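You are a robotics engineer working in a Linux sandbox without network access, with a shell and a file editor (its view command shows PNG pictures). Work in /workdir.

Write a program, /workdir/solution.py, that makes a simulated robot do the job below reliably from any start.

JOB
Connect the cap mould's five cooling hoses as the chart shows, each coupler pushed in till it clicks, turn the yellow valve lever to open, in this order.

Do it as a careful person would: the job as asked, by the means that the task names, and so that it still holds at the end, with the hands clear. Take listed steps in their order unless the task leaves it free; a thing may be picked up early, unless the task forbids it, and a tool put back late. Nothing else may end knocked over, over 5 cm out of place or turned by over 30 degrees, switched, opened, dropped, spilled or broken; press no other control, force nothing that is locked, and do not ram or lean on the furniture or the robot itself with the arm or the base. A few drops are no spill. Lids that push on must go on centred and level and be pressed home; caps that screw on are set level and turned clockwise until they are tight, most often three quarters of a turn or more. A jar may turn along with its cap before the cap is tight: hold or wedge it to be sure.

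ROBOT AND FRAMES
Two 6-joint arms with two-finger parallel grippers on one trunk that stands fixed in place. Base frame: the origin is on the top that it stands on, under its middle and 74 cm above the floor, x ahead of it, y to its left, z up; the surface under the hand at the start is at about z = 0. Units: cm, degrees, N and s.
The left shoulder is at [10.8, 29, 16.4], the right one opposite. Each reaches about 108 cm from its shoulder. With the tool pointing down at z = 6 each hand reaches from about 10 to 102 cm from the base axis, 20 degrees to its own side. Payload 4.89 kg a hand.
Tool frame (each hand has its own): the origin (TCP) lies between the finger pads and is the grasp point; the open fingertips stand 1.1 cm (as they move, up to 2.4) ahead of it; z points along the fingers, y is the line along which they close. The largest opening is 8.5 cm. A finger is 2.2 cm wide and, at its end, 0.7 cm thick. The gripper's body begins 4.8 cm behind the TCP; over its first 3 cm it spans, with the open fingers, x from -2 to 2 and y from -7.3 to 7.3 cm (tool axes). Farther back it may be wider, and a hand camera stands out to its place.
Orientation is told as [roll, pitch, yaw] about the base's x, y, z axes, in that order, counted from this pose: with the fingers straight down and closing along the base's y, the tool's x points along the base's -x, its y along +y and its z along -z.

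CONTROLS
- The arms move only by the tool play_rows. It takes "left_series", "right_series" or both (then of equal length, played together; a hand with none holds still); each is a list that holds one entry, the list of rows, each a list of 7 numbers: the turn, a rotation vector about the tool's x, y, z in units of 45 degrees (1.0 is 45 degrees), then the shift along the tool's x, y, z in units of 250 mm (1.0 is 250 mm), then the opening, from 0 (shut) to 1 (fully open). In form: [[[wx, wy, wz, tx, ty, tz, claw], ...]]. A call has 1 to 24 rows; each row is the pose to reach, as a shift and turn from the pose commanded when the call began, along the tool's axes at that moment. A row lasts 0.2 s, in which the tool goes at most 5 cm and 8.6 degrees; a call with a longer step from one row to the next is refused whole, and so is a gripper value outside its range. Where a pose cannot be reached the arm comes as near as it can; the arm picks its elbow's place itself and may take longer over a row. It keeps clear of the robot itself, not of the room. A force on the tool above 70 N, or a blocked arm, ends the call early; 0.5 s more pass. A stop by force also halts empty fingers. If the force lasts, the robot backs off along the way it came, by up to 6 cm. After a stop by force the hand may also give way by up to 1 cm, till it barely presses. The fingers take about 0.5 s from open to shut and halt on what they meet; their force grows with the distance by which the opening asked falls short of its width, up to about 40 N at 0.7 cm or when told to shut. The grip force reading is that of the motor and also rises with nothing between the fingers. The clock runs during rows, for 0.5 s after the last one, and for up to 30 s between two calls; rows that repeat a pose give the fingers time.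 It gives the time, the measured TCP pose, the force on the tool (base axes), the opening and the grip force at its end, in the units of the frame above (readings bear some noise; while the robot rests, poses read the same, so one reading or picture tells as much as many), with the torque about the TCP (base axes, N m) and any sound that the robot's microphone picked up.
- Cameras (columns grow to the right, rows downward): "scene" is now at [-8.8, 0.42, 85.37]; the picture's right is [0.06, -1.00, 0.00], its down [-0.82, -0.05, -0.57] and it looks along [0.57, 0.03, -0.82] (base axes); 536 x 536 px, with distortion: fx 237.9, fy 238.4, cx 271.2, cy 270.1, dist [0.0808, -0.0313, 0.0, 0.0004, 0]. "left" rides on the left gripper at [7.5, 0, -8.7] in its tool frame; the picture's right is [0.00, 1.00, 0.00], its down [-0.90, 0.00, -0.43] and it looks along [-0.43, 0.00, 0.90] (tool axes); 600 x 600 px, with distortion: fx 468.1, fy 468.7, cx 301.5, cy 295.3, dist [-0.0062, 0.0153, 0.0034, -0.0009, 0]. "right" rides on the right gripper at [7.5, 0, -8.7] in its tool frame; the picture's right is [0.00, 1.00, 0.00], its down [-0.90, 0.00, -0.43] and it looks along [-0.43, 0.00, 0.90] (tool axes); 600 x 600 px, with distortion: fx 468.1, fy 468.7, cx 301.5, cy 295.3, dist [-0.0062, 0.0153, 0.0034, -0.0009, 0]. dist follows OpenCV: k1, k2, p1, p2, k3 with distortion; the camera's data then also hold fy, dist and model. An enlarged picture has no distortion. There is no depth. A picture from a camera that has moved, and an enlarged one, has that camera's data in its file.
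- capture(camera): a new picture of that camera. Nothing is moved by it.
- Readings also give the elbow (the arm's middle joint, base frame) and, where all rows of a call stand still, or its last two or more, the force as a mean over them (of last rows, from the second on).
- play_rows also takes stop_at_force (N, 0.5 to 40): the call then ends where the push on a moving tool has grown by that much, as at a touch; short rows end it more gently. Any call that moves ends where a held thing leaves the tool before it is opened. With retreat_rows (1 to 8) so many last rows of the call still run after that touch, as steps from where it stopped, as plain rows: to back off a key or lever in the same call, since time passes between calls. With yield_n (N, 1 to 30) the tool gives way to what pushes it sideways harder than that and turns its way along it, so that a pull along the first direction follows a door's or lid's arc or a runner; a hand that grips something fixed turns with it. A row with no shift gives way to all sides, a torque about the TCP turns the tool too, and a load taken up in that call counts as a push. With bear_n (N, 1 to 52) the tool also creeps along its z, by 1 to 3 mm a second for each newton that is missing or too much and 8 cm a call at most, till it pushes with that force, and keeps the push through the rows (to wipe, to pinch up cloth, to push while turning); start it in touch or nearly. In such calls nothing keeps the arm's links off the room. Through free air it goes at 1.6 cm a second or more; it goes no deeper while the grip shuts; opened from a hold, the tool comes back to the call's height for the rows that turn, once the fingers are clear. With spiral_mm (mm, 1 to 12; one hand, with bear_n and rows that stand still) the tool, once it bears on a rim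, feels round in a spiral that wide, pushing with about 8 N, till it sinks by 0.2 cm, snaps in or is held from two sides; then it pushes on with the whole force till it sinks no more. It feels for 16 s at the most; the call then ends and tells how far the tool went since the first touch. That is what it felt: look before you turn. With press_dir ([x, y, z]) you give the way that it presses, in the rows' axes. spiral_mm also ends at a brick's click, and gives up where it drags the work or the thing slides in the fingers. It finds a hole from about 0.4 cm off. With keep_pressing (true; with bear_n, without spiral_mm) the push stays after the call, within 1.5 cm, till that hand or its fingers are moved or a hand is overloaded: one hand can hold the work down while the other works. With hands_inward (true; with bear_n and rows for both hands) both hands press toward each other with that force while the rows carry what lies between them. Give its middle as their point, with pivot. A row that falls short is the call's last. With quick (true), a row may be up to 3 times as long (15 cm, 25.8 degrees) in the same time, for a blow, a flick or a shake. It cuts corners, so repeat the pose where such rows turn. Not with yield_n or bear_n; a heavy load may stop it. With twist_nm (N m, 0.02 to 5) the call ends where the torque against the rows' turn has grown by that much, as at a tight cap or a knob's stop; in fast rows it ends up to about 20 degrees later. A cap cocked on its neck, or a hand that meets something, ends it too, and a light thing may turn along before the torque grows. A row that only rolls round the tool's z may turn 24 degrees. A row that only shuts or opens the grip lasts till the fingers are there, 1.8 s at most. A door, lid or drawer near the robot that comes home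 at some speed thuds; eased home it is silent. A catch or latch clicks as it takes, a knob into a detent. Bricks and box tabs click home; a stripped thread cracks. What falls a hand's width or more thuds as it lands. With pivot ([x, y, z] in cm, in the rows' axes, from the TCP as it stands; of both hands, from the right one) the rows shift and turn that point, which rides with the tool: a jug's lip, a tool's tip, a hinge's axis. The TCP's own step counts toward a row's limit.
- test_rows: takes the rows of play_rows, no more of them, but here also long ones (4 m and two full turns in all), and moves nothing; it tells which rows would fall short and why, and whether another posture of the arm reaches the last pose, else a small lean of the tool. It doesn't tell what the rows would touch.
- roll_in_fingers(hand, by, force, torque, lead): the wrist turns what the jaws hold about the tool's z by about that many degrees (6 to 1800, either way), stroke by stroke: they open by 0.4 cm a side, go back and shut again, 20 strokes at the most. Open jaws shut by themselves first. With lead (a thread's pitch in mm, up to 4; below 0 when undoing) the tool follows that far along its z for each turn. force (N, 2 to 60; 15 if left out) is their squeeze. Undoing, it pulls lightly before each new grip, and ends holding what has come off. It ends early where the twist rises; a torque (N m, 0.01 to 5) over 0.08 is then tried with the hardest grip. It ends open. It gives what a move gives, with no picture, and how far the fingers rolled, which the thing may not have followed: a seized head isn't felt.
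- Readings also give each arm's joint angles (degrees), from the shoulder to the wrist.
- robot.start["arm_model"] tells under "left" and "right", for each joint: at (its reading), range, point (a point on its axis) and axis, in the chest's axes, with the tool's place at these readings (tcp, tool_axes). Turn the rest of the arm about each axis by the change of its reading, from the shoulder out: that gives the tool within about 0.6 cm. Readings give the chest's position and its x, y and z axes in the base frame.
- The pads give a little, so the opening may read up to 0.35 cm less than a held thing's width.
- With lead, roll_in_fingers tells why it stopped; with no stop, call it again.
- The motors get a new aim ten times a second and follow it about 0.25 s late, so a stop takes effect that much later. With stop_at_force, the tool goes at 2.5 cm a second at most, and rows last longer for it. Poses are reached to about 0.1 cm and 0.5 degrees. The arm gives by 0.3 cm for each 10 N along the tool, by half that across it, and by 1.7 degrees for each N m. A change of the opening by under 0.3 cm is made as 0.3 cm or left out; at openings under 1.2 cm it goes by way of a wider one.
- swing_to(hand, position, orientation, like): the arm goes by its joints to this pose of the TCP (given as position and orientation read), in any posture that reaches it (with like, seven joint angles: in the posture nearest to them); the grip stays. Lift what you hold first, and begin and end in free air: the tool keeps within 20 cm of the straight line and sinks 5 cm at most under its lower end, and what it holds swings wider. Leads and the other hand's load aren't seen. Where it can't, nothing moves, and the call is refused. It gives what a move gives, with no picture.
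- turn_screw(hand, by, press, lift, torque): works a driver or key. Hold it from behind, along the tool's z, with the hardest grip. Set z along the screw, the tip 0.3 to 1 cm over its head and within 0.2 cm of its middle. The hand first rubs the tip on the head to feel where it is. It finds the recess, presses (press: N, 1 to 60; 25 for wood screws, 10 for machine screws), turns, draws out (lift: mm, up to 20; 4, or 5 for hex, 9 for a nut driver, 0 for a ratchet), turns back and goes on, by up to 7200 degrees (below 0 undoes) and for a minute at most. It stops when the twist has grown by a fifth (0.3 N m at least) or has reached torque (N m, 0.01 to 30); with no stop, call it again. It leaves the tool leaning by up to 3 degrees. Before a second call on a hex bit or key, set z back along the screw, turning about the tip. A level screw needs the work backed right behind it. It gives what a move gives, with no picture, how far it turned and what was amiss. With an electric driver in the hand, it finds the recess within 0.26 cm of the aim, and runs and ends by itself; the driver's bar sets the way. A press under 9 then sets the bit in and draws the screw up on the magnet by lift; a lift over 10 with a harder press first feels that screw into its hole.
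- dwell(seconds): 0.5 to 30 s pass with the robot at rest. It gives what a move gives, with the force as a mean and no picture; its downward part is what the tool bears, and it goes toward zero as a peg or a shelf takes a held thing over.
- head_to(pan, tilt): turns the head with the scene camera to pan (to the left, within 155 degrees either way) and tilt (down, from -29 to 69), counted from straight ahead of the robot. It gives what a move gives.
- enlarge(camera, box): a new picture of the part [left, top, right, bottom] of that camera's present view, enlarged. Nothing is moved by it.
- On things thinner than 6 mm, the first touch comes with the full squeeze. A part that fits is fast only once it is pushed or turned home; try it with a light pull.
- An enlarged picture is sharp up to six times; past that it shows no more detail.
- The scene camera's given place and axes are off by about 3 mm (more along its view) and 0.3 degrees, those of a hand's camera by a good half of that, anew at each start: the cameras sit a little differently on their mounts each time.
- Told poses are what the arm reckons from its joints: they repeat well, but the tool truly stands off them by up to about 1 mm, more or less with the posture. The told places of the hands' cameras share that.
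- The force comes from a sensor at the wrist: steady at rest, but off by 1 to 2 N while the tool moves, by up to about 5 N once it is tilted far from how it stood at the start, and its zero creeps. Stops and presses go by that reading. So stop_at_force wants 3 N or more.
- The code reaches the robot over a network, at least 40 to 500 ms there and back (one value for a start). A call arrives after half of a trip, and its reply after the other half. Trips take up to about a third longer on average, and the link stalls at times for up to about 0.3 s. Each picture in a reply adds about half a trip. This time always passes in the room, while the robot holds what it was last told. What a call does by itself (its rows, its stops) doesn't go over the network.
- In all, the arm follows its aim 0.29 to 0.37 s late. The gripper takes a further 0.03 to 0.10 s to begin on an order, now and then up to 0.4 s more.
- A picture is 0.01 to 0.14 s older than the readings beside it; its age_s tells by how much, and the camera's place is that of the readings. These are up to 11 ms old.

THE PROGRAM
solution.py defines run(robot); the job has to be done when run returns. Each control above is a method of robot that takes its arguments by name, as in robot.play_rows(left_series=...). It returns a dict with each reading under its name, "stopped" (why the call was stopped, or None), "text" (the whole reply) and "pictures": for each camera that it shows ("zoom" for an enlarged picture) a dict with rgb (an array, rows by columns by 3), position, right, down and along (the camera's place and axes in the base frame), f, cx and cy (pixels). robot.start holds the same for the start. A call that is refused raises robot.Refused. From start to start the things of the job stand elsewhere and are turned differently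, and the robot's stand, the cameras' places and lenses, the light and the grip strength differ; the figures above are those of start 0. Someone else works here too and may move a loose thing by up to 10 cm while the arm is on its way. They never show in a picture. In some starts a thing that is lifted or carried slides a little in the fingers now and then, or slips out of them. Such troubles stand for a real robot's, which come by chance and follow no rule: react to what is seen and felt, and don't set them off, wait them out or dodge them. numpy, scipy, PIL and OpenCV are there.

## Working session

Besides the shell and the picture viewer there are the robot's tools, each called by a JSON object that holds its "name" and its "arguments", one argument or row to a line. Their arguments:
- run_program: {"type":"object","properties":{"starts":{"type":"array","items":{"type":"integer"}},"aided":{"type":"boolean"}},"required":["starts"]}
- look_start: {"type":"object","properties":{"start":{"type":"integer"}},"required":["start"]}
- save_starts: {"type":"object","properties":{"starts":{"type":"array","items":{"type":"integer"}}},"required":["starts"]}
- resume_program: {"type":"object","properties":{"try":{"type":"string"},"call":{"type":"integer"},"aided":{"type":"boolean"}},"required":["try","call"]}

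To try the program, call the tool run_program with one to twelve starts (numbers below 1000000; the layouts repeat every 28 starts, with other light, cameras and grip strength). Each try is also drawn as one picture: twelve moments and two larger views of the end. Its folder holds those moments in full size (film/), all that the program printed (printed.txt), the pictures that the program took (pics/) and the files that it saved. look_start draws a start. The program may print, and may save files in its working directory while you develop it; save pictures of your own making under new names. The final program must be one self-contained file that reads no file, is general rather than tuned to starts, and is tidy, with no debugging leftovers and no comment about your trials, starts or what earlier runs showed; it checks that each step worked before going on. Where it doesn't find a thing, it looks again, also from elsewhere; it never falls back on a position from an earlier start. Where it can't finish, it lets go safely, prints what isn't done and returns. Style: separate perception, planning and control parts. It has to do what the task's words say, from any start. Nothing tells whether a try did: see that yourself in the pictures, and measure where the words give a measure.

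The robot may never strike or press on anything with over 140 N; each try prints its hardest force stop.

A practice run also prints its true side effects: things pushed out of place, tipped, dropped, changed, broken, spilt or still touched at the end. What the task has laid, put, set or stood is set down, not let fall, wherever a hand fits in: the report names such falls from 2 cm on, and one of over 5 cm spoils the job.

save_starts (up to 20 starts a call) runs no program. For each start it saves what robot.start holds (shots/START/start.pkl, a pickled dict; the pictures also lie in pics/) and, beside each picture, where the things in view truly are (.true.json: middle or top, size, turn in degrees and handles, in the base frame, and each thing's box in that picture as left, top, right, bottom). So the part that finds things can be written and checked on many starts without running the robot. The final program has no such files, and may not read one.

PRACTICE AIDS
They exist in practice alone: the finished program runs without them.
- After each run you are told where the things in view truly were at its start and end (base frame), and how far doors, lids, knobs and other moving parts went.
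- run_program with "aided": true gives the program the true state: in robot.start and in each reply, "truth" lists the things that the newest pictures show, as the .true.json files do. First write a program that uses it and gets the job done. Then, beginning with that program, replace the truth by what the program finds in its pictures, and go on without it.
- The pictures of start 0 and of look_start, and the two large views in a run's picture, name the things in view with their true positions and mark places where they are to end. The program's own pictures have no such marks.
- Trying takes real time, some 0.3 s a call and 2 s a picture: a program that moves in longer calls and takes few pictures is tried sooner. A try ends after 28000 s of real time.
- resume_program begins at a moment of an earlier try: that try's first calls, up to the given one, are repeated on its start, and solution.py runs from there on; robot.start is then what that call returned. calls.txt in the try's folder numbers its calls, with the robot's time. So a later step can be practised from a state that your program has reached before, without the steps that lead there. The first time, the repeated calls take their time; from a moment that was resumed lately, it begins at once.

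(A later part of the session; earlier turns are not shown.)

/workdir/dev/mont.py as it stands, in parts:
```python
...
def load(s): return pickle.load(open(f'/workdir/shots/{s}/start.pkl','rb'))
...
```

```bash
cd /workdir; ls; ls dev runs; cat dev/base.py; cat dev/cam.py; cat dev/kin_fit.py; cat solution.py
```

```text
dev
out
pics
runs
shots
solution.py
start0
dev:
base.py
cam.py
kin_fit.py
m1.py
m2.py
mont.py
reach.pkl
reach2.pkl
tile.py

runs:
002_start1
004_start0
005_start0
006_start0
007_start0
008_start0
009_start0
010_start0
011_start11
011_start14
011_start18
011_start2
011_start21
011_start8
import numpy as np, cv2, pickle, time
from scipy.spatial.transform import Rotation as Rot, Slerp
R0=np.diag([-1.,1.,-1.])
def rpy(r,p,y): return Rot.from_euler('xyz',[r,p,y],degrees=True).as_matrix()@R0
class Arm:
    def __init__(s,robot,side):
        s.robot=robot; s.side=side; s.last=robot.start
        s.p=np.array(robot.start[side+'_position'],float); s.R=rpy(*robot.start[side+'_orientation']); s.claw=min(1,robot.start[side+'_opening']/8.5)
    def rows(s,poses):
        out=[]
        for p,R,c in poses:
            w=Rot.from_matrix(s.R.T@R).as_rotvec(degrees=True)/45
            t=s.R.T@(p-s.p)/25
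            out.append([*map(float,w),*map(float,t),float(c)])
        return out
    def play(s,poses,**kw):
        r=s.robot.play_rows(**{s.side+'_series':[s.rows(poses)]},**kw)
        s.p,s.R,s.claw=poses[-1]
        if r['stopped'] or kw:
            s.p=np.array(r[s.side+'_position'],float); s.R=rpy(*r[s.side+'_orientation'])
        s.last=r
        return r
    def move(s,p=None,R=None,claw=None,step=4.0,turn=7.5,hold=0,**kw):
        p=s.p if p is None else np.array(p,float); R=s.R if R is None else R; claw=s.claw if claw is None else claw
        rv=Rot.from_matrix(R@s.R.T).as_rotvec()
        n=int(max(1,np.ceil(np.linalg.norm(p-s.p)/step),np.ceil(np.degrees(np.linalg.norm(rv))/turn)))
        poses=[(s.p+(p-s.p)*i/n,Rot.from_rotvec(rv*i/n).as_matrix()@s.R,claw) for i in range(1,n+1)]
        poses+= [poses[-1]]*hold
        for i in range(0,len(poses),20):
            r=s.play(poses[i:i+20],**kw)
            if r['stopped']: print('STOP',r['stopped']); break
        return r
def brief(r,side):
    return {k.replace(side+'_',''):v for k,v in r.items() if k.startswith(side)}
import json, cv2, numpy as np
def loadpic(path):
    d=json.load(open(path[:-4]+'.json')); d['rgb']=np.ascontiguousarray(cv2.imread(path)[...,::-1]); return d
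class Cam:
    def __init__(s,d):
        s.rgb=d['rgb']; s.p=np.array(d['position'],float); s.R=np.array([d['right'],d['down'],d['along']],float)
        u,_,vt=np.linalg.svd(s.R); s.R=u@vt
        s.K=np.array([[d['f'],0,d['cx']],[0,d.get('fy',d['f']),d['cy']],[0,0,1]]); s.D=np.array(d.get('dist',[0]*5),float)
    def proj(s,P):
        P=np.asarray(P,float); c=(P.reshape(-1,3)-s.p)@s.R.T
        return cv2.projectPoints(c,np.zeros(3),np.zeros(3),s.K,s.D)[0].reshape(P.shape[:-1]+(2,))
    def ray(s,uv):
        uv=np.asarray(uv,float); n=cv2.undistortPoints(uv.reshape(-1,1,2),s.K,s.D).reshape(-1,2)
        d=np.c_[n,np.ones(len(n))]@s.R
        return (d/np.linalg.norm(d,axis=1)[:,None]).reshape(uv.shape[:-1]+(3,))
    def plane(s,uv,ax,val):
        d=s.ray(uv); t=(val-s.p[ax])/d[...,ax]; return s.p+d*t[...,None]
def tri(obs):
    A=np.zeros((3,3)); b=np.zeros(3)
    for c,uv in obs:
        d=c.ray(uv); M=np.eye(3)-np.outer(d,d); A+=M; b+=M@c.p
    return np.linalg.solve(A,b)
import pickle,re,numpy as np
from scipy.spatial.transform import Rotation as Rot
R0=np.diag([-1.,1.,-1.])
def rpy(r,p,y): return Rot.from_euler('xyz',[r,p,y],degrees=True).as_matrix()@R0
B=np.array([6,42,16.4])
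def ik(p,R):
    z=R[:,2]; W=p-24.2*z; d=W-B; rho=np.hypot(d[0],d[1])
    psi=np.arctan2(d[1],d[0])+np.arcsin(min(1,13.4/rho)); n=np.array([np.sin(psi),-np.cos(psi),0]); e=np.array([np.cos(psi),np.sin(psi),0])
    a5=np.cross(n,z); a5/=np.linalg.norm(a5); V=W-10*a5
    r,h=(V-B)@e,V[2]-B[2]; D=np.hypot(r,h)
    j2=np.arctan2(r,h)-np.arccos(np.clip((42.5**2+D*D-39.2**2)/(2*42.5*D),-1,1))
    j3=np.pi-np.arccos(np.clip((42.5**2+39.2**2-D*D)/(2*42.5*39.2),-1,1))
    E=B+42.5*(np.sin(j2)*e+np.cos(j2)*np.array([0,0,1]))
    return dict(W=W,V=V,F=V-12.7*n,E=E,S=B+13.8*n,E2=E+13.8*n,j=np.degrees([-psi,j2,j3]),cam=p+R@[7.5,0,-8.7],p=p,R=R)
def sd(P,a,b):
    t=np.clip((P-a)@(b-a)/((b-a)@(b-a)),0,1); return np.linalg.norm(P-a-t*(b-a))
print(ik(np.array([32.83,44.01,3.98]),rpy(0,-12.1,69.9))['j'])
rad=np.arange(46,13,-1.5)
for tilt,z,az,yaw,t in pickle.load(open('dev/reach2.pkl','rb')):
    m=re.search(r'\(row (\d+): ([^;]*); short by ([\d.]+)',t)
    if m and 'body' in m.group(2) and az==-45:
        r=rad[int(m.group(1))-3]+float(m.group(3)); d=np.array([np.cos(np.radians(az)),np.sin(np.radians(az)),0])
        k=ik(np.array([6,42,z])+d*r,rpy(0,-tilt,yaw))
        print(tilt,z,yaw,'r %.1f'%r,np.round(k['j']),'V-up %.1f W-up %.1f F-up %.1f cam-up %.1f  V-S %.1f F-B %.1f'%(sd(k['V'],k['S'],k['E2']),sd(k['W'],k['S'],k['E2']),sd(k['F'],k['S'],k['E2']),sd(k['cam'],k['S'],k['E2']),np.linalg.norm(k['V']-k['S']),np.linalg.norm(k['F']-B)))
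print()
for yaw,x,y,t in pickle.load(open('dev/reach.pkl','rb')):
    if x<=12 and -16<=y<=14 and 'joint' not in t:
        k=ik(np.array([x,y,2.6]),rpy(0,-12,yaw)); m=re.search(r'\(row (\d+): ([^;]*)',t)
        if m or x<=7: print(yaw,x,y,(m.group(1),m.group(2)[-12:]) if m else 'ok','W',np.round(k['W'][:2]),'V',np.round(k['V'][:2]),'F',np.round(k['F'][:2]),'V-up %.1f'%sd(k['V'],k['S'],k['E2']), np.round(k['j']))
import numpy as np, cv2, pickle, time
from scipy.spatial.transform import Rotation as Rot, Slerp
R0=np.diag([-1.,1.,-1.])
def rpy(r,p,y): return Rot.from_euler('xyz',[r,p,y],degrees=True).as_matrix()@R0
class Arm:
    def __init__(s,robot,side):
        s.robot=robot; s.side=side; s.last=robot.start
        s.p=np.array(robot.start[side+'_position'],float); s.R=rpy(*robot.start[side+'_orientation']); s.claw=min(1,robot.start[side+'_opening']/8.5)
    def rows(s,poses):
        out=[]
        for p,R,c in poses:
            w=Rot.from_matrix(s.R.T@R).as_rotvec(degrees=True)/45
            t=s.R.T@(p-s.p)/25
            out.append([*map(float,w),*map(float,t),float(c)])
        return out
    def play(s,poses,**kw):
        r=s.robot.play_rows(**{s.side+'_series':[s.rows(poses)]},**kw)
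        s.p,s.R,s.claw=poses[-1]
        if r['stopped'] or kw:
            s.p=np.array(r[s.side+'_position'],float); s.R=rpy(*r[s.side+'_orientation'])
        s.last=r
        return r
    def move(s,p=None,R=None,claw=None,step=4.0,turn=7.5,hold=0,**kw):
        p=s.p if p is None else np.array(p,float); R=s.R if R is None else R; claw=s.claw if claw is None else claw
        rv=Rot.from_matrix(R@s.R.T).as_rotvec()
        n=int(max(1,np.ceil(np.linalg.norm(p-s.p)/step),np.ceil(np.degrees(np.linalg.norm(rv))/turn)))
        poses=[(s.p+(p-s.p)*i/n,Rot.from_rotvec(rv*i/n).as_matrix()@s.R,claw) for i in range(1,n+1)]
        poses+= [poses[-1]]*hold
        for i in range(0,len(poses),20):
            r=s.play(poses[i:i+20],**kw)
            if r['stopped']: print('STOP',r['stopped']); break
        return r
def brief(r,side):
    return {k.replace(side+'_',''):v for k,v in r.items() if k.startswith(side)}
def run(robot):
    L=Arm(robot,'left'); R=Arm(robot,'right')
    def both(pl,pr):
        n=int(max(np.linalg.norm(pl-L.p),np.linalg.norm(pr-R.p))/4.5)+1
        a=[(L.p+(pl-L.p)*i/n,rpy(0,0,0),0.4) for i in range(1,n+1)]; b=[(R.p+(pr-R.p)*i/n,rpy(0,0,0),0.4) for i in range(1,n+1)]
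        robot.play_rows(left_series=[L.rows(a)],right_series=[R.rows(b)]); L.p,L.R,L.claw=a[-1]; R.p,R.R,R.claw=b[-1]
    both(np.r_[L.p[:2],48],np.r_[R.p[:2],48])
    both(np.array([44,22,48.]),np.array([44,-22,48.]))
    robot.head_to(pan=0,tilt=62)
    robot.capture(camera='scene')
    for box in ([125,205,285,365],[255,205,415,365],[200,130,340,270]):
        robot.enlarge(camera='scene',box=box)
```

```bash
cd /workdir; ls runs/011_start2 runs/011_start2/pics; cat dev/tile.py; cat dev/m2.py; cat shots/0/pics/000_scene.true.json | head -c 5000
```

```text
runs/011_start2:
calls.txt
film
film.png
pics
printed.txt
solution.py

runs/011_start2/pics:
000_left.json
000_left.png
000_right.json
000_right.png
000_scene.json
000_scene.png
004_scene.json
004_scene.png
005_zoom.json
005_zoom.png
006_zoom.json
006_zoom.png
007_zoom.json
007_zoom.png
import sys,cv2,numpy as np,glob,os
def tile(files,out,cols=3,size=None):
    ims=[]
    for f in files:
        im=cv2.imread(f)
        s=size or 600
        im=cv2.resize(im,(s,s),interpolation=cv2.INTER_AREA if s<im.shape[0] else cv2.INTER_CUBIC)
        cv2.putText(im,os.path.basename(f)[:-4],(5,18),0,0.55,(0,255,255),2)
        ims.append(im)
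    while len(ims)%cols: ims.append(np.zeros_like(ims[0]))
    cv2.imwrite(out,np.vstack([np.hstack(ims[i:i+cols]) for i in range(0,len(ims),cols)]))
if __name__=='__main__':
    tile(sys.argv[4:],sys.argv[1],int(sys.argv[2]),int(sys.argv[3]))
import sys; sys.path.insert(0,'/workdir/dev')
from cam import *
def ortho(c,x0,x1,y0,y1,res,z=0):
    xs=np.arange(x1,x0,-res); ys=np.arange(y1,y0,-res)
    P=np.stack(list(np.meshgrid(xs,ys,indexing='ij'))+[np.full((len(xs),len(ys)),z)],-1)
    uv=c.proj(P).astype(np.float32)
    im=cv2.remap(c.rgb,uv[...,0],uv[...,1],cv2.INTER_CUBIC)
    for x in range(int(x0)//10*10,int(x1),10):
        r=int((x1-x)/res); cv2.line(im,(0,r),(8,r),(255,255,0)); cv2.putText(im,str(x),(8,r+4),0,0.4,(255,255,0))
        for y in range(int(y0)//10*10,int(y1),10): cv2.circle(im,(int((y1-y)/res),r),1,(255,0,255),-1)
    for y in range(int(y0)//10*10,int(y1),10):
        cc=int((y1-y)/res); cv2.putText(im,str(y),(cc-10,12),0,0.4,(255,255,0))
    return im
a=ortho(Cam(loadpic('runs/007_start0/pics/036_scene.png')),-20,90,-90,80,0.22)
b=ortho(Cam(loadpic('shots/8/pics/000_scene.png')),-20,90,-90,80,0.22)
cv2.imwrite('out/t.png',np.hstack([a,b])[...,::-1])
D='runs/007_start0/pics/'
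c9,c6,c25,c11=[Cam(loadpic(D+n+'.png')) for n in ('009_left','006_left','025_right','011_left')]
k=600/450
print('foot',c9.plane(np.array([[270,262],[229,295],[312,295]])*k,2,0), c6.plane(np.array([[236,317]])*k,2,0),c25.plane(np.array([[300,188]])*k,2,0))
print('bracket',tri([(c9,np.array([252,322])*k),(c6,np.array([255,378])*k),(c11,np.array([245,137])*k)]),tri([(c9,np.array([305,322])*k),(c6,np.array([298,393])*k),(c11,np.array([288,137])*k)]))
print('mast',tri([(c11,np.array([268,440])*k),(Cam(loadpic(D+'036_scene.png')),np.array([226,330])*536/450)]))
{"time_s": 0.0, "things": [{"name": "blue hose", "centre": [41.9, 23.5, 0.5], "corners": [[40.3, 8.4, 0.9], [40.3, 8.4, 0.9], [43.8, 38.6, 0.9], [43.8, 38.6, 0.9]], "top_z": 0.9, "box": [186, 278, 257, 291]}, {"name": "blue hose coupler", "centre": [44.0, 40.8, 0.9], "size": [1.8, 1.8, 4.8], "yaw": 173.0, "tilt": 90, "foot_top_z": [-0.1, 1.9], "box": [175, 276, 187, 281]}, {"name": "blue hose coupler", "centre": [40.0, 6.2, 0.9], "size": [1.8, 1.8, 4.8], "yaw": -7.0, "tilt": 90, "foot_top_z": [-0.1, 1.9], "box": [257, 287, 269, 293]}, {"name": "blue hose", "centre": [36.7, 31.9, 0.5], "corners": [[36.4, 16.7, 0.9], [36.4, 16.7, 0.9], [37.2, 47.1, 0.9], [37.2, 47.1, 0.9]], "top_z": 0.9, "box": [161, 290, 236, 299]}, {"name": "blue hose coupler", "centre": [37.3, 49.3, 0.9], "size": [1.8, 1.8, 4.8], "yaw": 178.0, "tilt": 90, "foot_top_z": [-0.1, 1.9], "box": [149, 289, 162, 294]}, {"name": "blue hose coupler", "centre": [36.3, 14.5, 0.9], "size": [1.8, 1.8, 4.8], "yaw": -2.0, "tilt": 90, "foot_top_z": [-0.1, 1.9], "box": [236, 295, 248, 300]}, {"name": "red hose", "centre": [40.5, -20.2, 0.5], "corners": [[38.3, -5.2, 0.9], [42.1, -35.3, 0.9], [42.1, -35.3, 0.9], [38.3, -5.2, 0.9]], "top_z": 0.9, "box": [292, 291, 366, 297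]}, {"name": "red hose coupler", "centre": [38.0, -3.0, 0.9], "size": [1.8, 1.8, 4.8], "yaw": 8.0, "tilt": 90, "foot_top_z": [-0.1, 1.9], "box": [279, 294, 292, 299]}, {"name": "red hose coupler", "centre": [42.3, -37.5, 0.9], "size": [1.8, 1.8, 4.8], "yaw": -175.0, "tilt": 90, "foot_top_z": [-0.1, 1.9], "box": [365, 289, 378, 294]}, {"name": "red hose", "centre": [31.5, -10.7, 0.5], "corners": [[28.4, -25.6, 0.9], [28.4, -25.6, 0.9], [34.4, 4.2, 0.9], [34.4, 4.2, 0.9]], "top_z": 0.9, "box": [267, 302, 345, 323]}, {"name": "red hose coupler", "centre": [34.8, 6.4, 0.9], "size": [1.8, 1.8, 4.8], "yaw": -11.0, "tilt": 90, "foot_top_z": [-0.1, 1.9], "box": [256, 299, 268, 306]}, {"name": "red hose coupler", "centre": [28.0, -27.8, 0.9], "size": [1.8, 1.8, 4.8], "yaw": 169.0, "tilt": 90, "foot_top_z": [-0.1, 1.9], "box": [344, 320, 359, 327]}, {"name": "black hose", "centre": [17.3, 9.4, 0.5], "corners": [[12.0, -4.8, 0.9], [12.0, -4.8, 0.9], [22.5, 23.7, 0.9], [22.5, 23.7, 0.9]], "top_z": 0.9, "box": [211, 329, 289, 366]}, {"name": "black hose coupler", "centre": [23.3, 25.8, 0.9], "size": [1.8, 1.8, 4.8], "yaw": -20.0, "tilt": 90, "foot_top_z": [-0.1, 1.9], "box": [200, 324, 213, 332]}, {"name": "black hose coupler", "centre": [11.2, -6.9, 0.9], "size": [1.8, 1.8, 4.8], "yaw": 160.0, "tilt": 90, "foot_top_z": [-0.1, 1.9], "box": [288, 363, 302, 372]}, {"name": "yellow valve lever", "centre": [49.0, 29.6, 12.6], "handles": [[49.0, 31.7, 12.9]], "moves": "turns", "axis": [0.0, 0.0, 1.0], "pivot": [49.0, 26.5, 10.0], "now": 0.0, "shut_open": [0.0, 90.0], "box": [192, 249, 216, 259]}]}
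```

```bash
cd /workdir; python3 dev/tile.py out/t.png 2 700 runs/011_start2/pics/004_scene.png runs/011_start2/pics/005_zoom.png runs/011_start2/pics/006_zoom.png runs/011_start2/pics/007_zoom.png; cat runs/011_start2/pics/005_zoom.json; cat runs/011_start2/pics/004_scene.json
```

```text
{"position": [-9.56, 0.01, 84.53], "right": [0.0015, -1.0, 0.0], "down": [-0.883, -0.0013, -0.4694], "along": [0.4694, 0.0007, -0.883], "f": 778.5, "cx": 486.0, "cy": 218.8, "age_s": 0.053}{"position": [-9.56, 0.01, 84.53], "right": [0.0015, -1.0, 0.0], "down": [-0.883, -0.0013, -0.4694], "along": [0.4694, 0.0007, -0.883], "f": 229.6, "cx": 271.2, "cy": 270.1, "fy": 230.0, "dist": [0.0808, -0.0313, 0.0, 0.0004, 0], "model": "radial", "age_s": 0.03}
```

View /workdir/out/t.png

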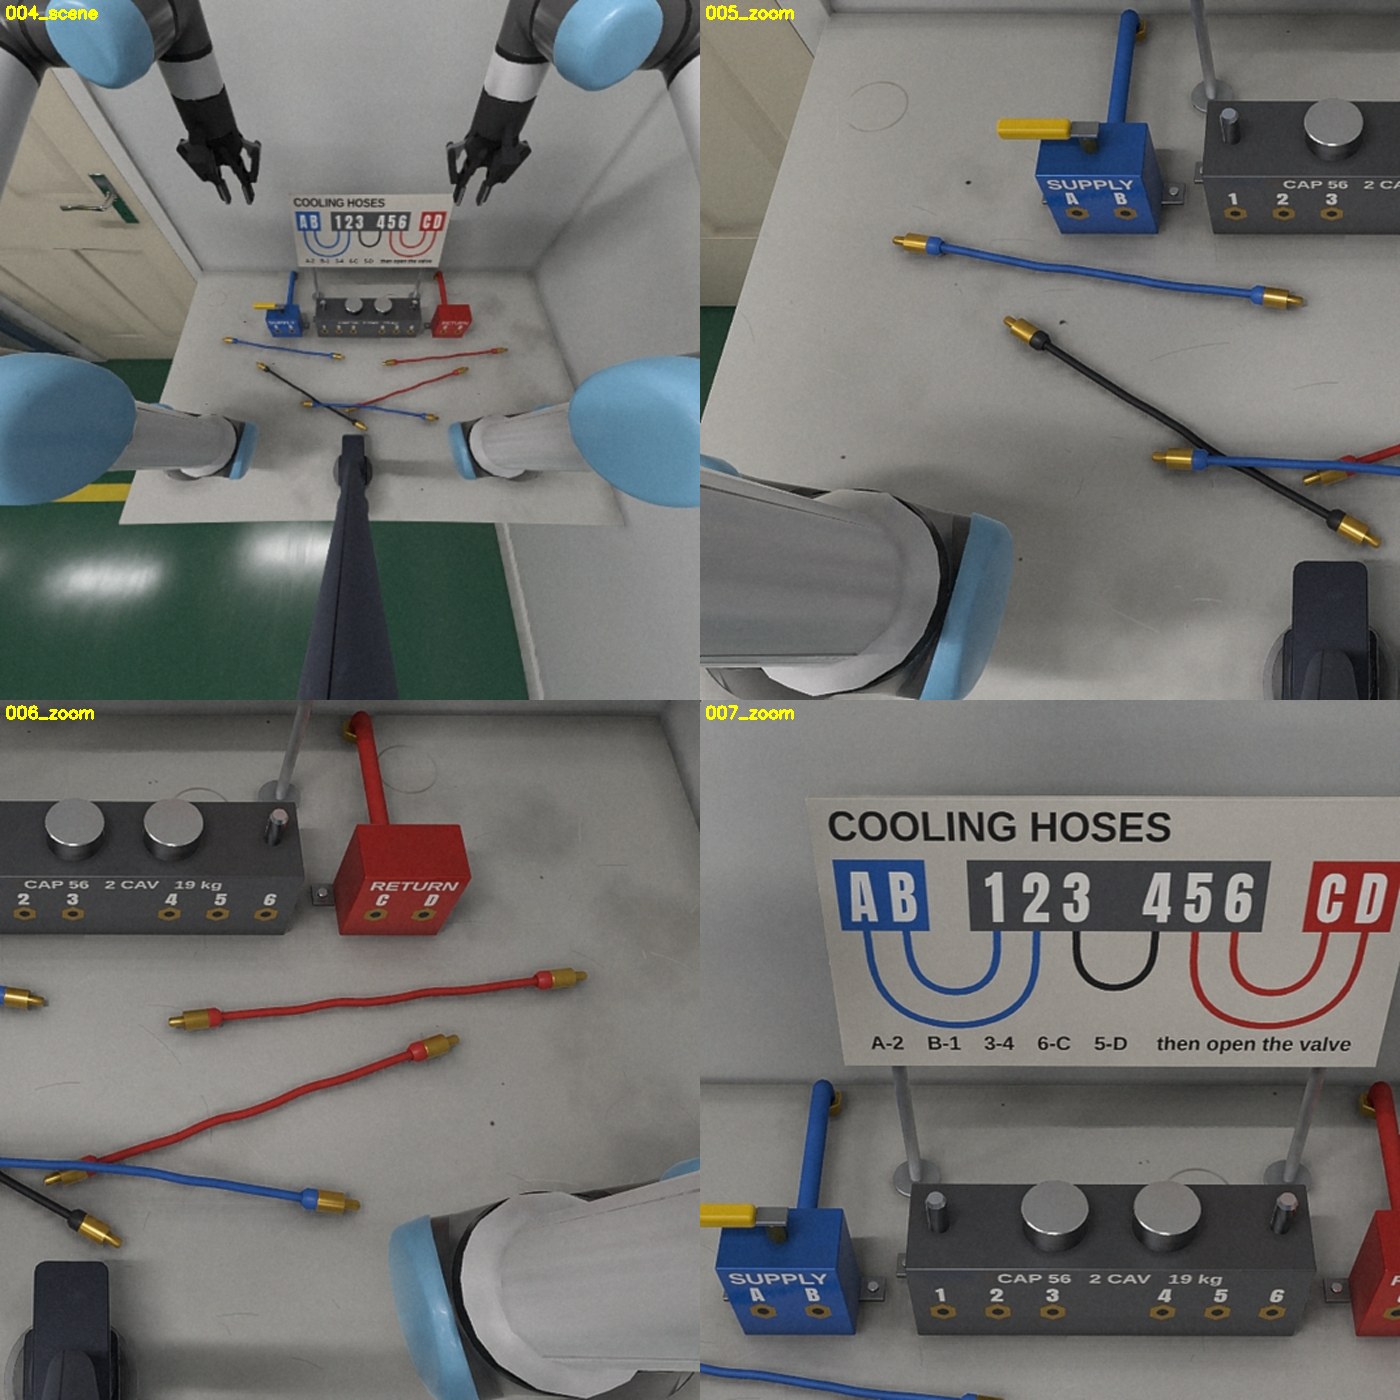

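```bash
cd /workdir; python3 dev/tile.py out/t.png 4 480 $(for s in 8 14 18 21 11; do echo runs/011_start$s/pics/005_zoom.png runs/011_start$s/pics/006_zoom.png; done) runs/011_start14/pics/004_scene.png runs/011_start18/pics/004_scene.png
```

```text
[ WARN:0@0.024] global loadsave.cpp:275 findDecoder imread_('runs/011_start14/pics/005_zoom.png'): can't open/read file: check file path/integrity
Traceback (most recent call last):
  File "/workdir/dev/tile.py", line 13, in <module>
    tile(sys.argv[4:],sys.argv[1],int(sys.argv[2]),int(sys.argv[3]))
    ~~~~^^^^^^^^^^^^^^^^^^^^^^^^^^^^^^^^^^^^^^^^^^^^^^^^^^^^^^^^^^^^
  File "/workdir/dev/tile.py", line 7, in tile
    im=cv2.resize(im,(s,s),interpolation=cv2.INTER_AREA if s<im.shape[0] else cv2.INTER_CUBIC)
                                                             ^^^^^^^^
AttributeError: 'NoneType' object has no attribute 'shape'
```

View /workdir/out/t.png

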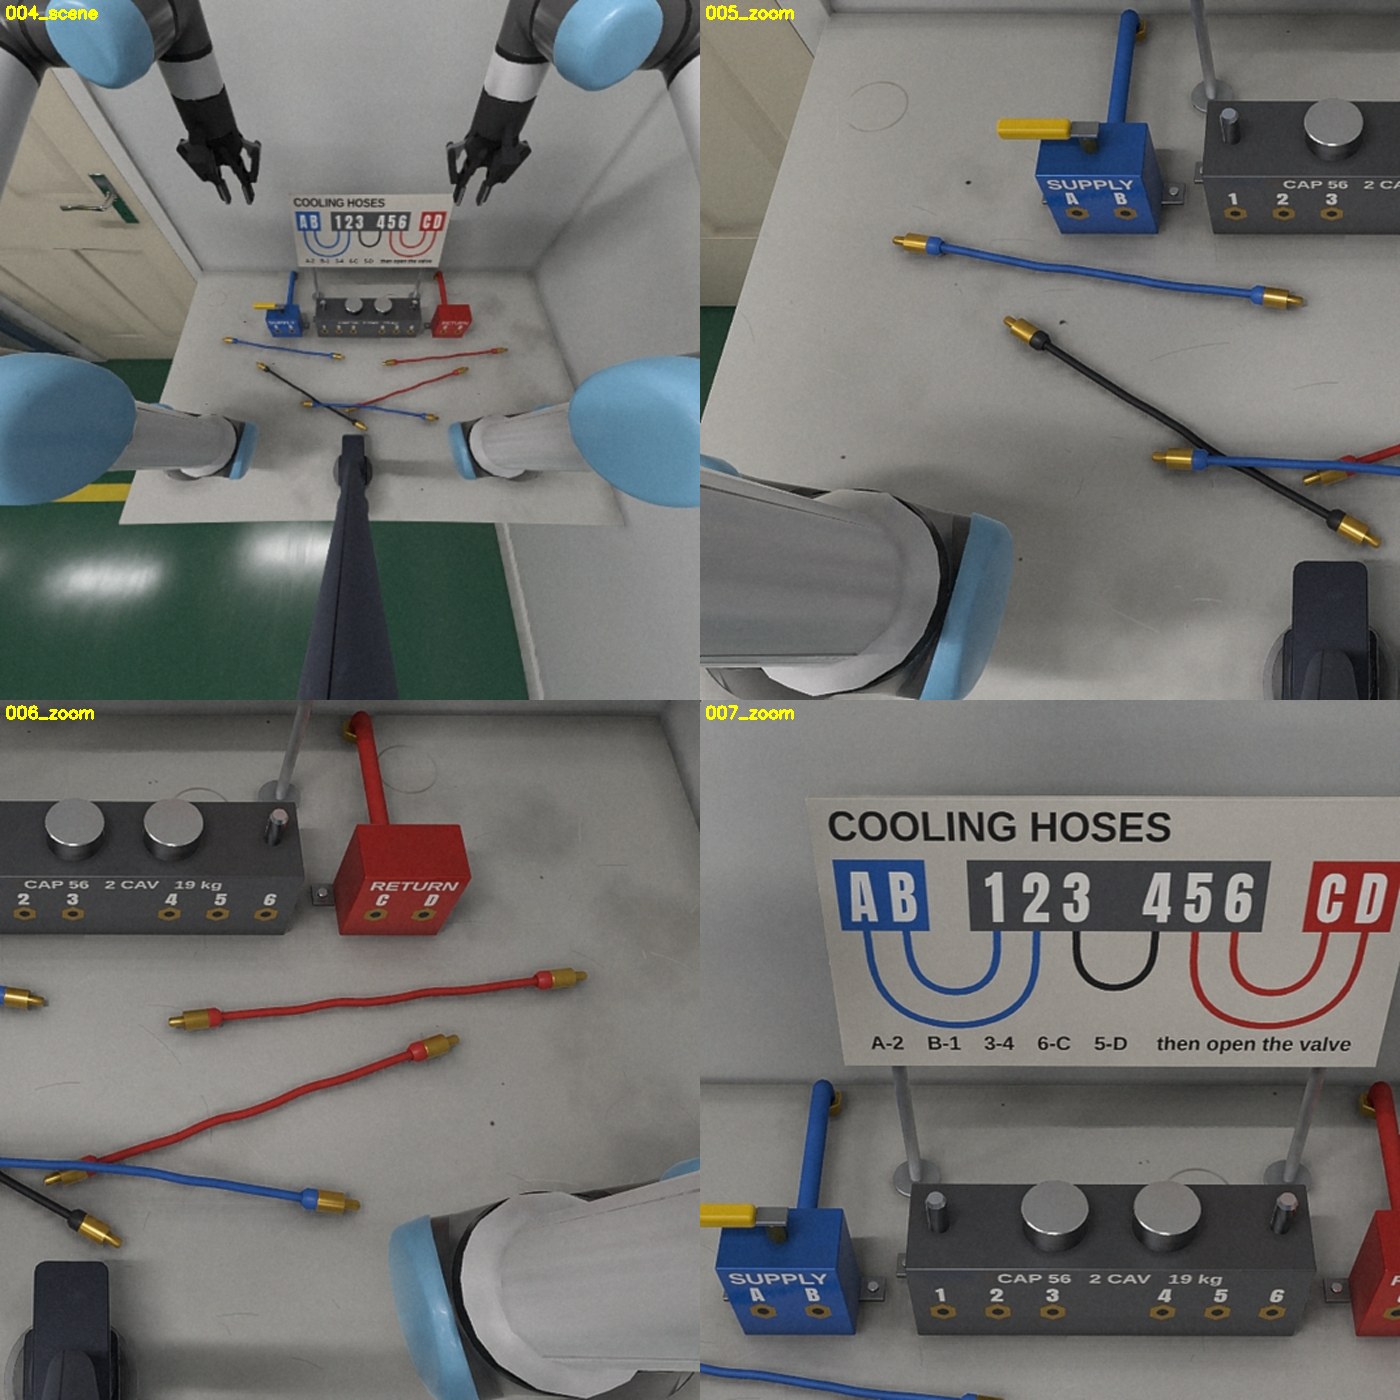

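```bash
cd /workdir; ls runs/011_start14/pics | grep png; cat runs/011_start14/calls.txt; python3 dev/tile.py out/t.png 4 450 $(for s in 8 14 18 21 11; do ls runs/011_start$s/pics/*zoom.png | head -2; done) $(ls runs/011_start14/pics/*scene.png | tail -1) $(ls runs/011_start18/pics/*scene.png | tail -1)
```

```text
000_left.png
000_right.png
000_scene.png
005_scene.png
006_zoom.png
007_zoom.png
008_zoom.png
1 1.9 s play_rows
2 4.2 s play_rows
3 5.8 s head_to
4 6.3 s capture
5 7.1 s enlarge
6 7.8 s enlarge
7 8.5 s enlarge
```

View /workdir/out/t.png

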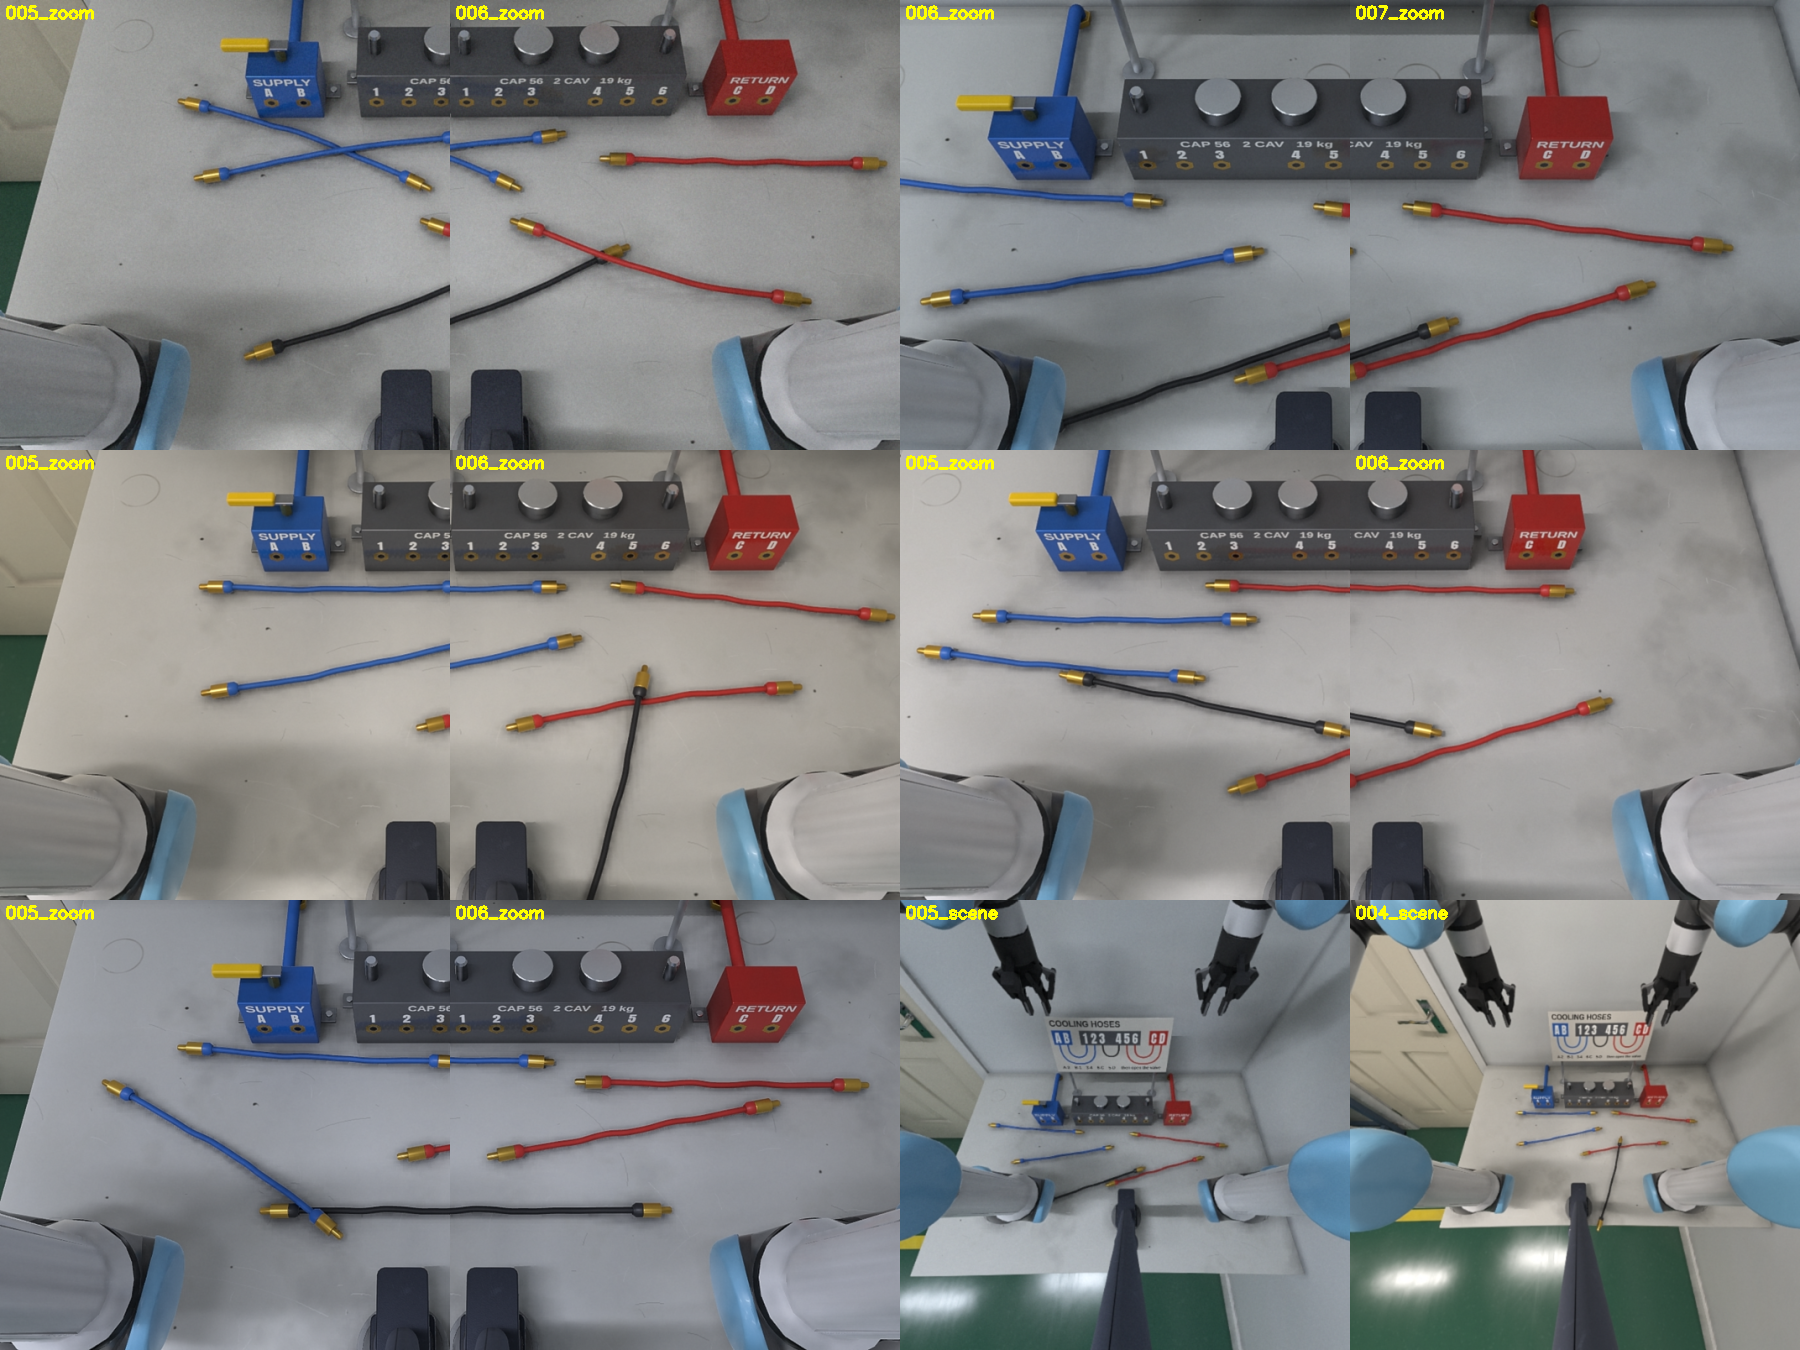

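```bash
cd /workdir; cat > dev/layouts.py <<'E'
import json,numpy as np,cv2,glob
def layout(s):
    th={}
    T=json.load(open(f'/workdir/shots/{s}/pics/000_scene.true.json'))['things']
    hoses=[];lever=None
    for t in T:
        if t['name'].endswith('hose'): hoses.append(dict(col=t['name'].split()[0],corners=np.array(t['corners']),centre=np.array(t['centre']),cp=[]))
        elif t['name'].endswith('coupler'): hoses[-1]['cp'].append((np.array(t['centre']),t['yaw'],t['name']))
        elif 'lever' in t['name']: lever=t['pivot']
    return hoses,lever
if __name__=='__main__':
    ims=[]
    for s in range(28):
        hoses,lev=layout(s); k=3.6
        im=np.full((int(66*k),int(124*k),3),235,np.uint8)
        P=lambda p:(int((62-p[1])*k),int((58-p[0])*k))
        f,c=lev[0]-3,lev[1]-26
        for a,b,d,col in((15.75,-15.75,8,(90,90,90)),(30.75,21.25,6,(200,80,0)),(-21.25,-30.75,6,(0,0,200))):
            cv2.rectangle(im,P((f+d,c+a)),P((f,c+b)),col,-1)
        for y in(42,-42):
            cv2.circle(im,P((6,y)),int(7.5*k),(160,160,160),-1); cv2.circle(im,P((6,y)),int(26*k),(190,190,190),1)
        cv2.circle(im,P((0,0)),int(5.5*k),(60,60,60),-1)
        for h in hoses:
            col={'blue':(255,60,0),'red':(0,0,255),'black':(0,0,0)}[h['col']]
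            C=h['corners']; a=C[0]; b=C[np.argmax(np.linalg.norm(C-a,axis=1))]
            cv2.line(im,P(a),P(b),col,2)
            for p,yaw,_ in h['cp']: cv2.circle(im,P(p),4,(0,170,220),-1)
        cv2.putText(im,f'{s} f{f:.0f} c{c:.1f}',(3,14),0,0.5,(0,120,0),2)
        cv2.rectangle(im,(0,0),(im.shape[1]-1,im.shape[0]-1),(0,0,0))
        ims.append(im)
    cv2.imwrite('/workdir/out/t.png',np.vstack([np.hstack(ims[i:i+4]) for i in range(0,28,4)]))
E
python3 dev/layouts.py
```

```text
(no output)
```

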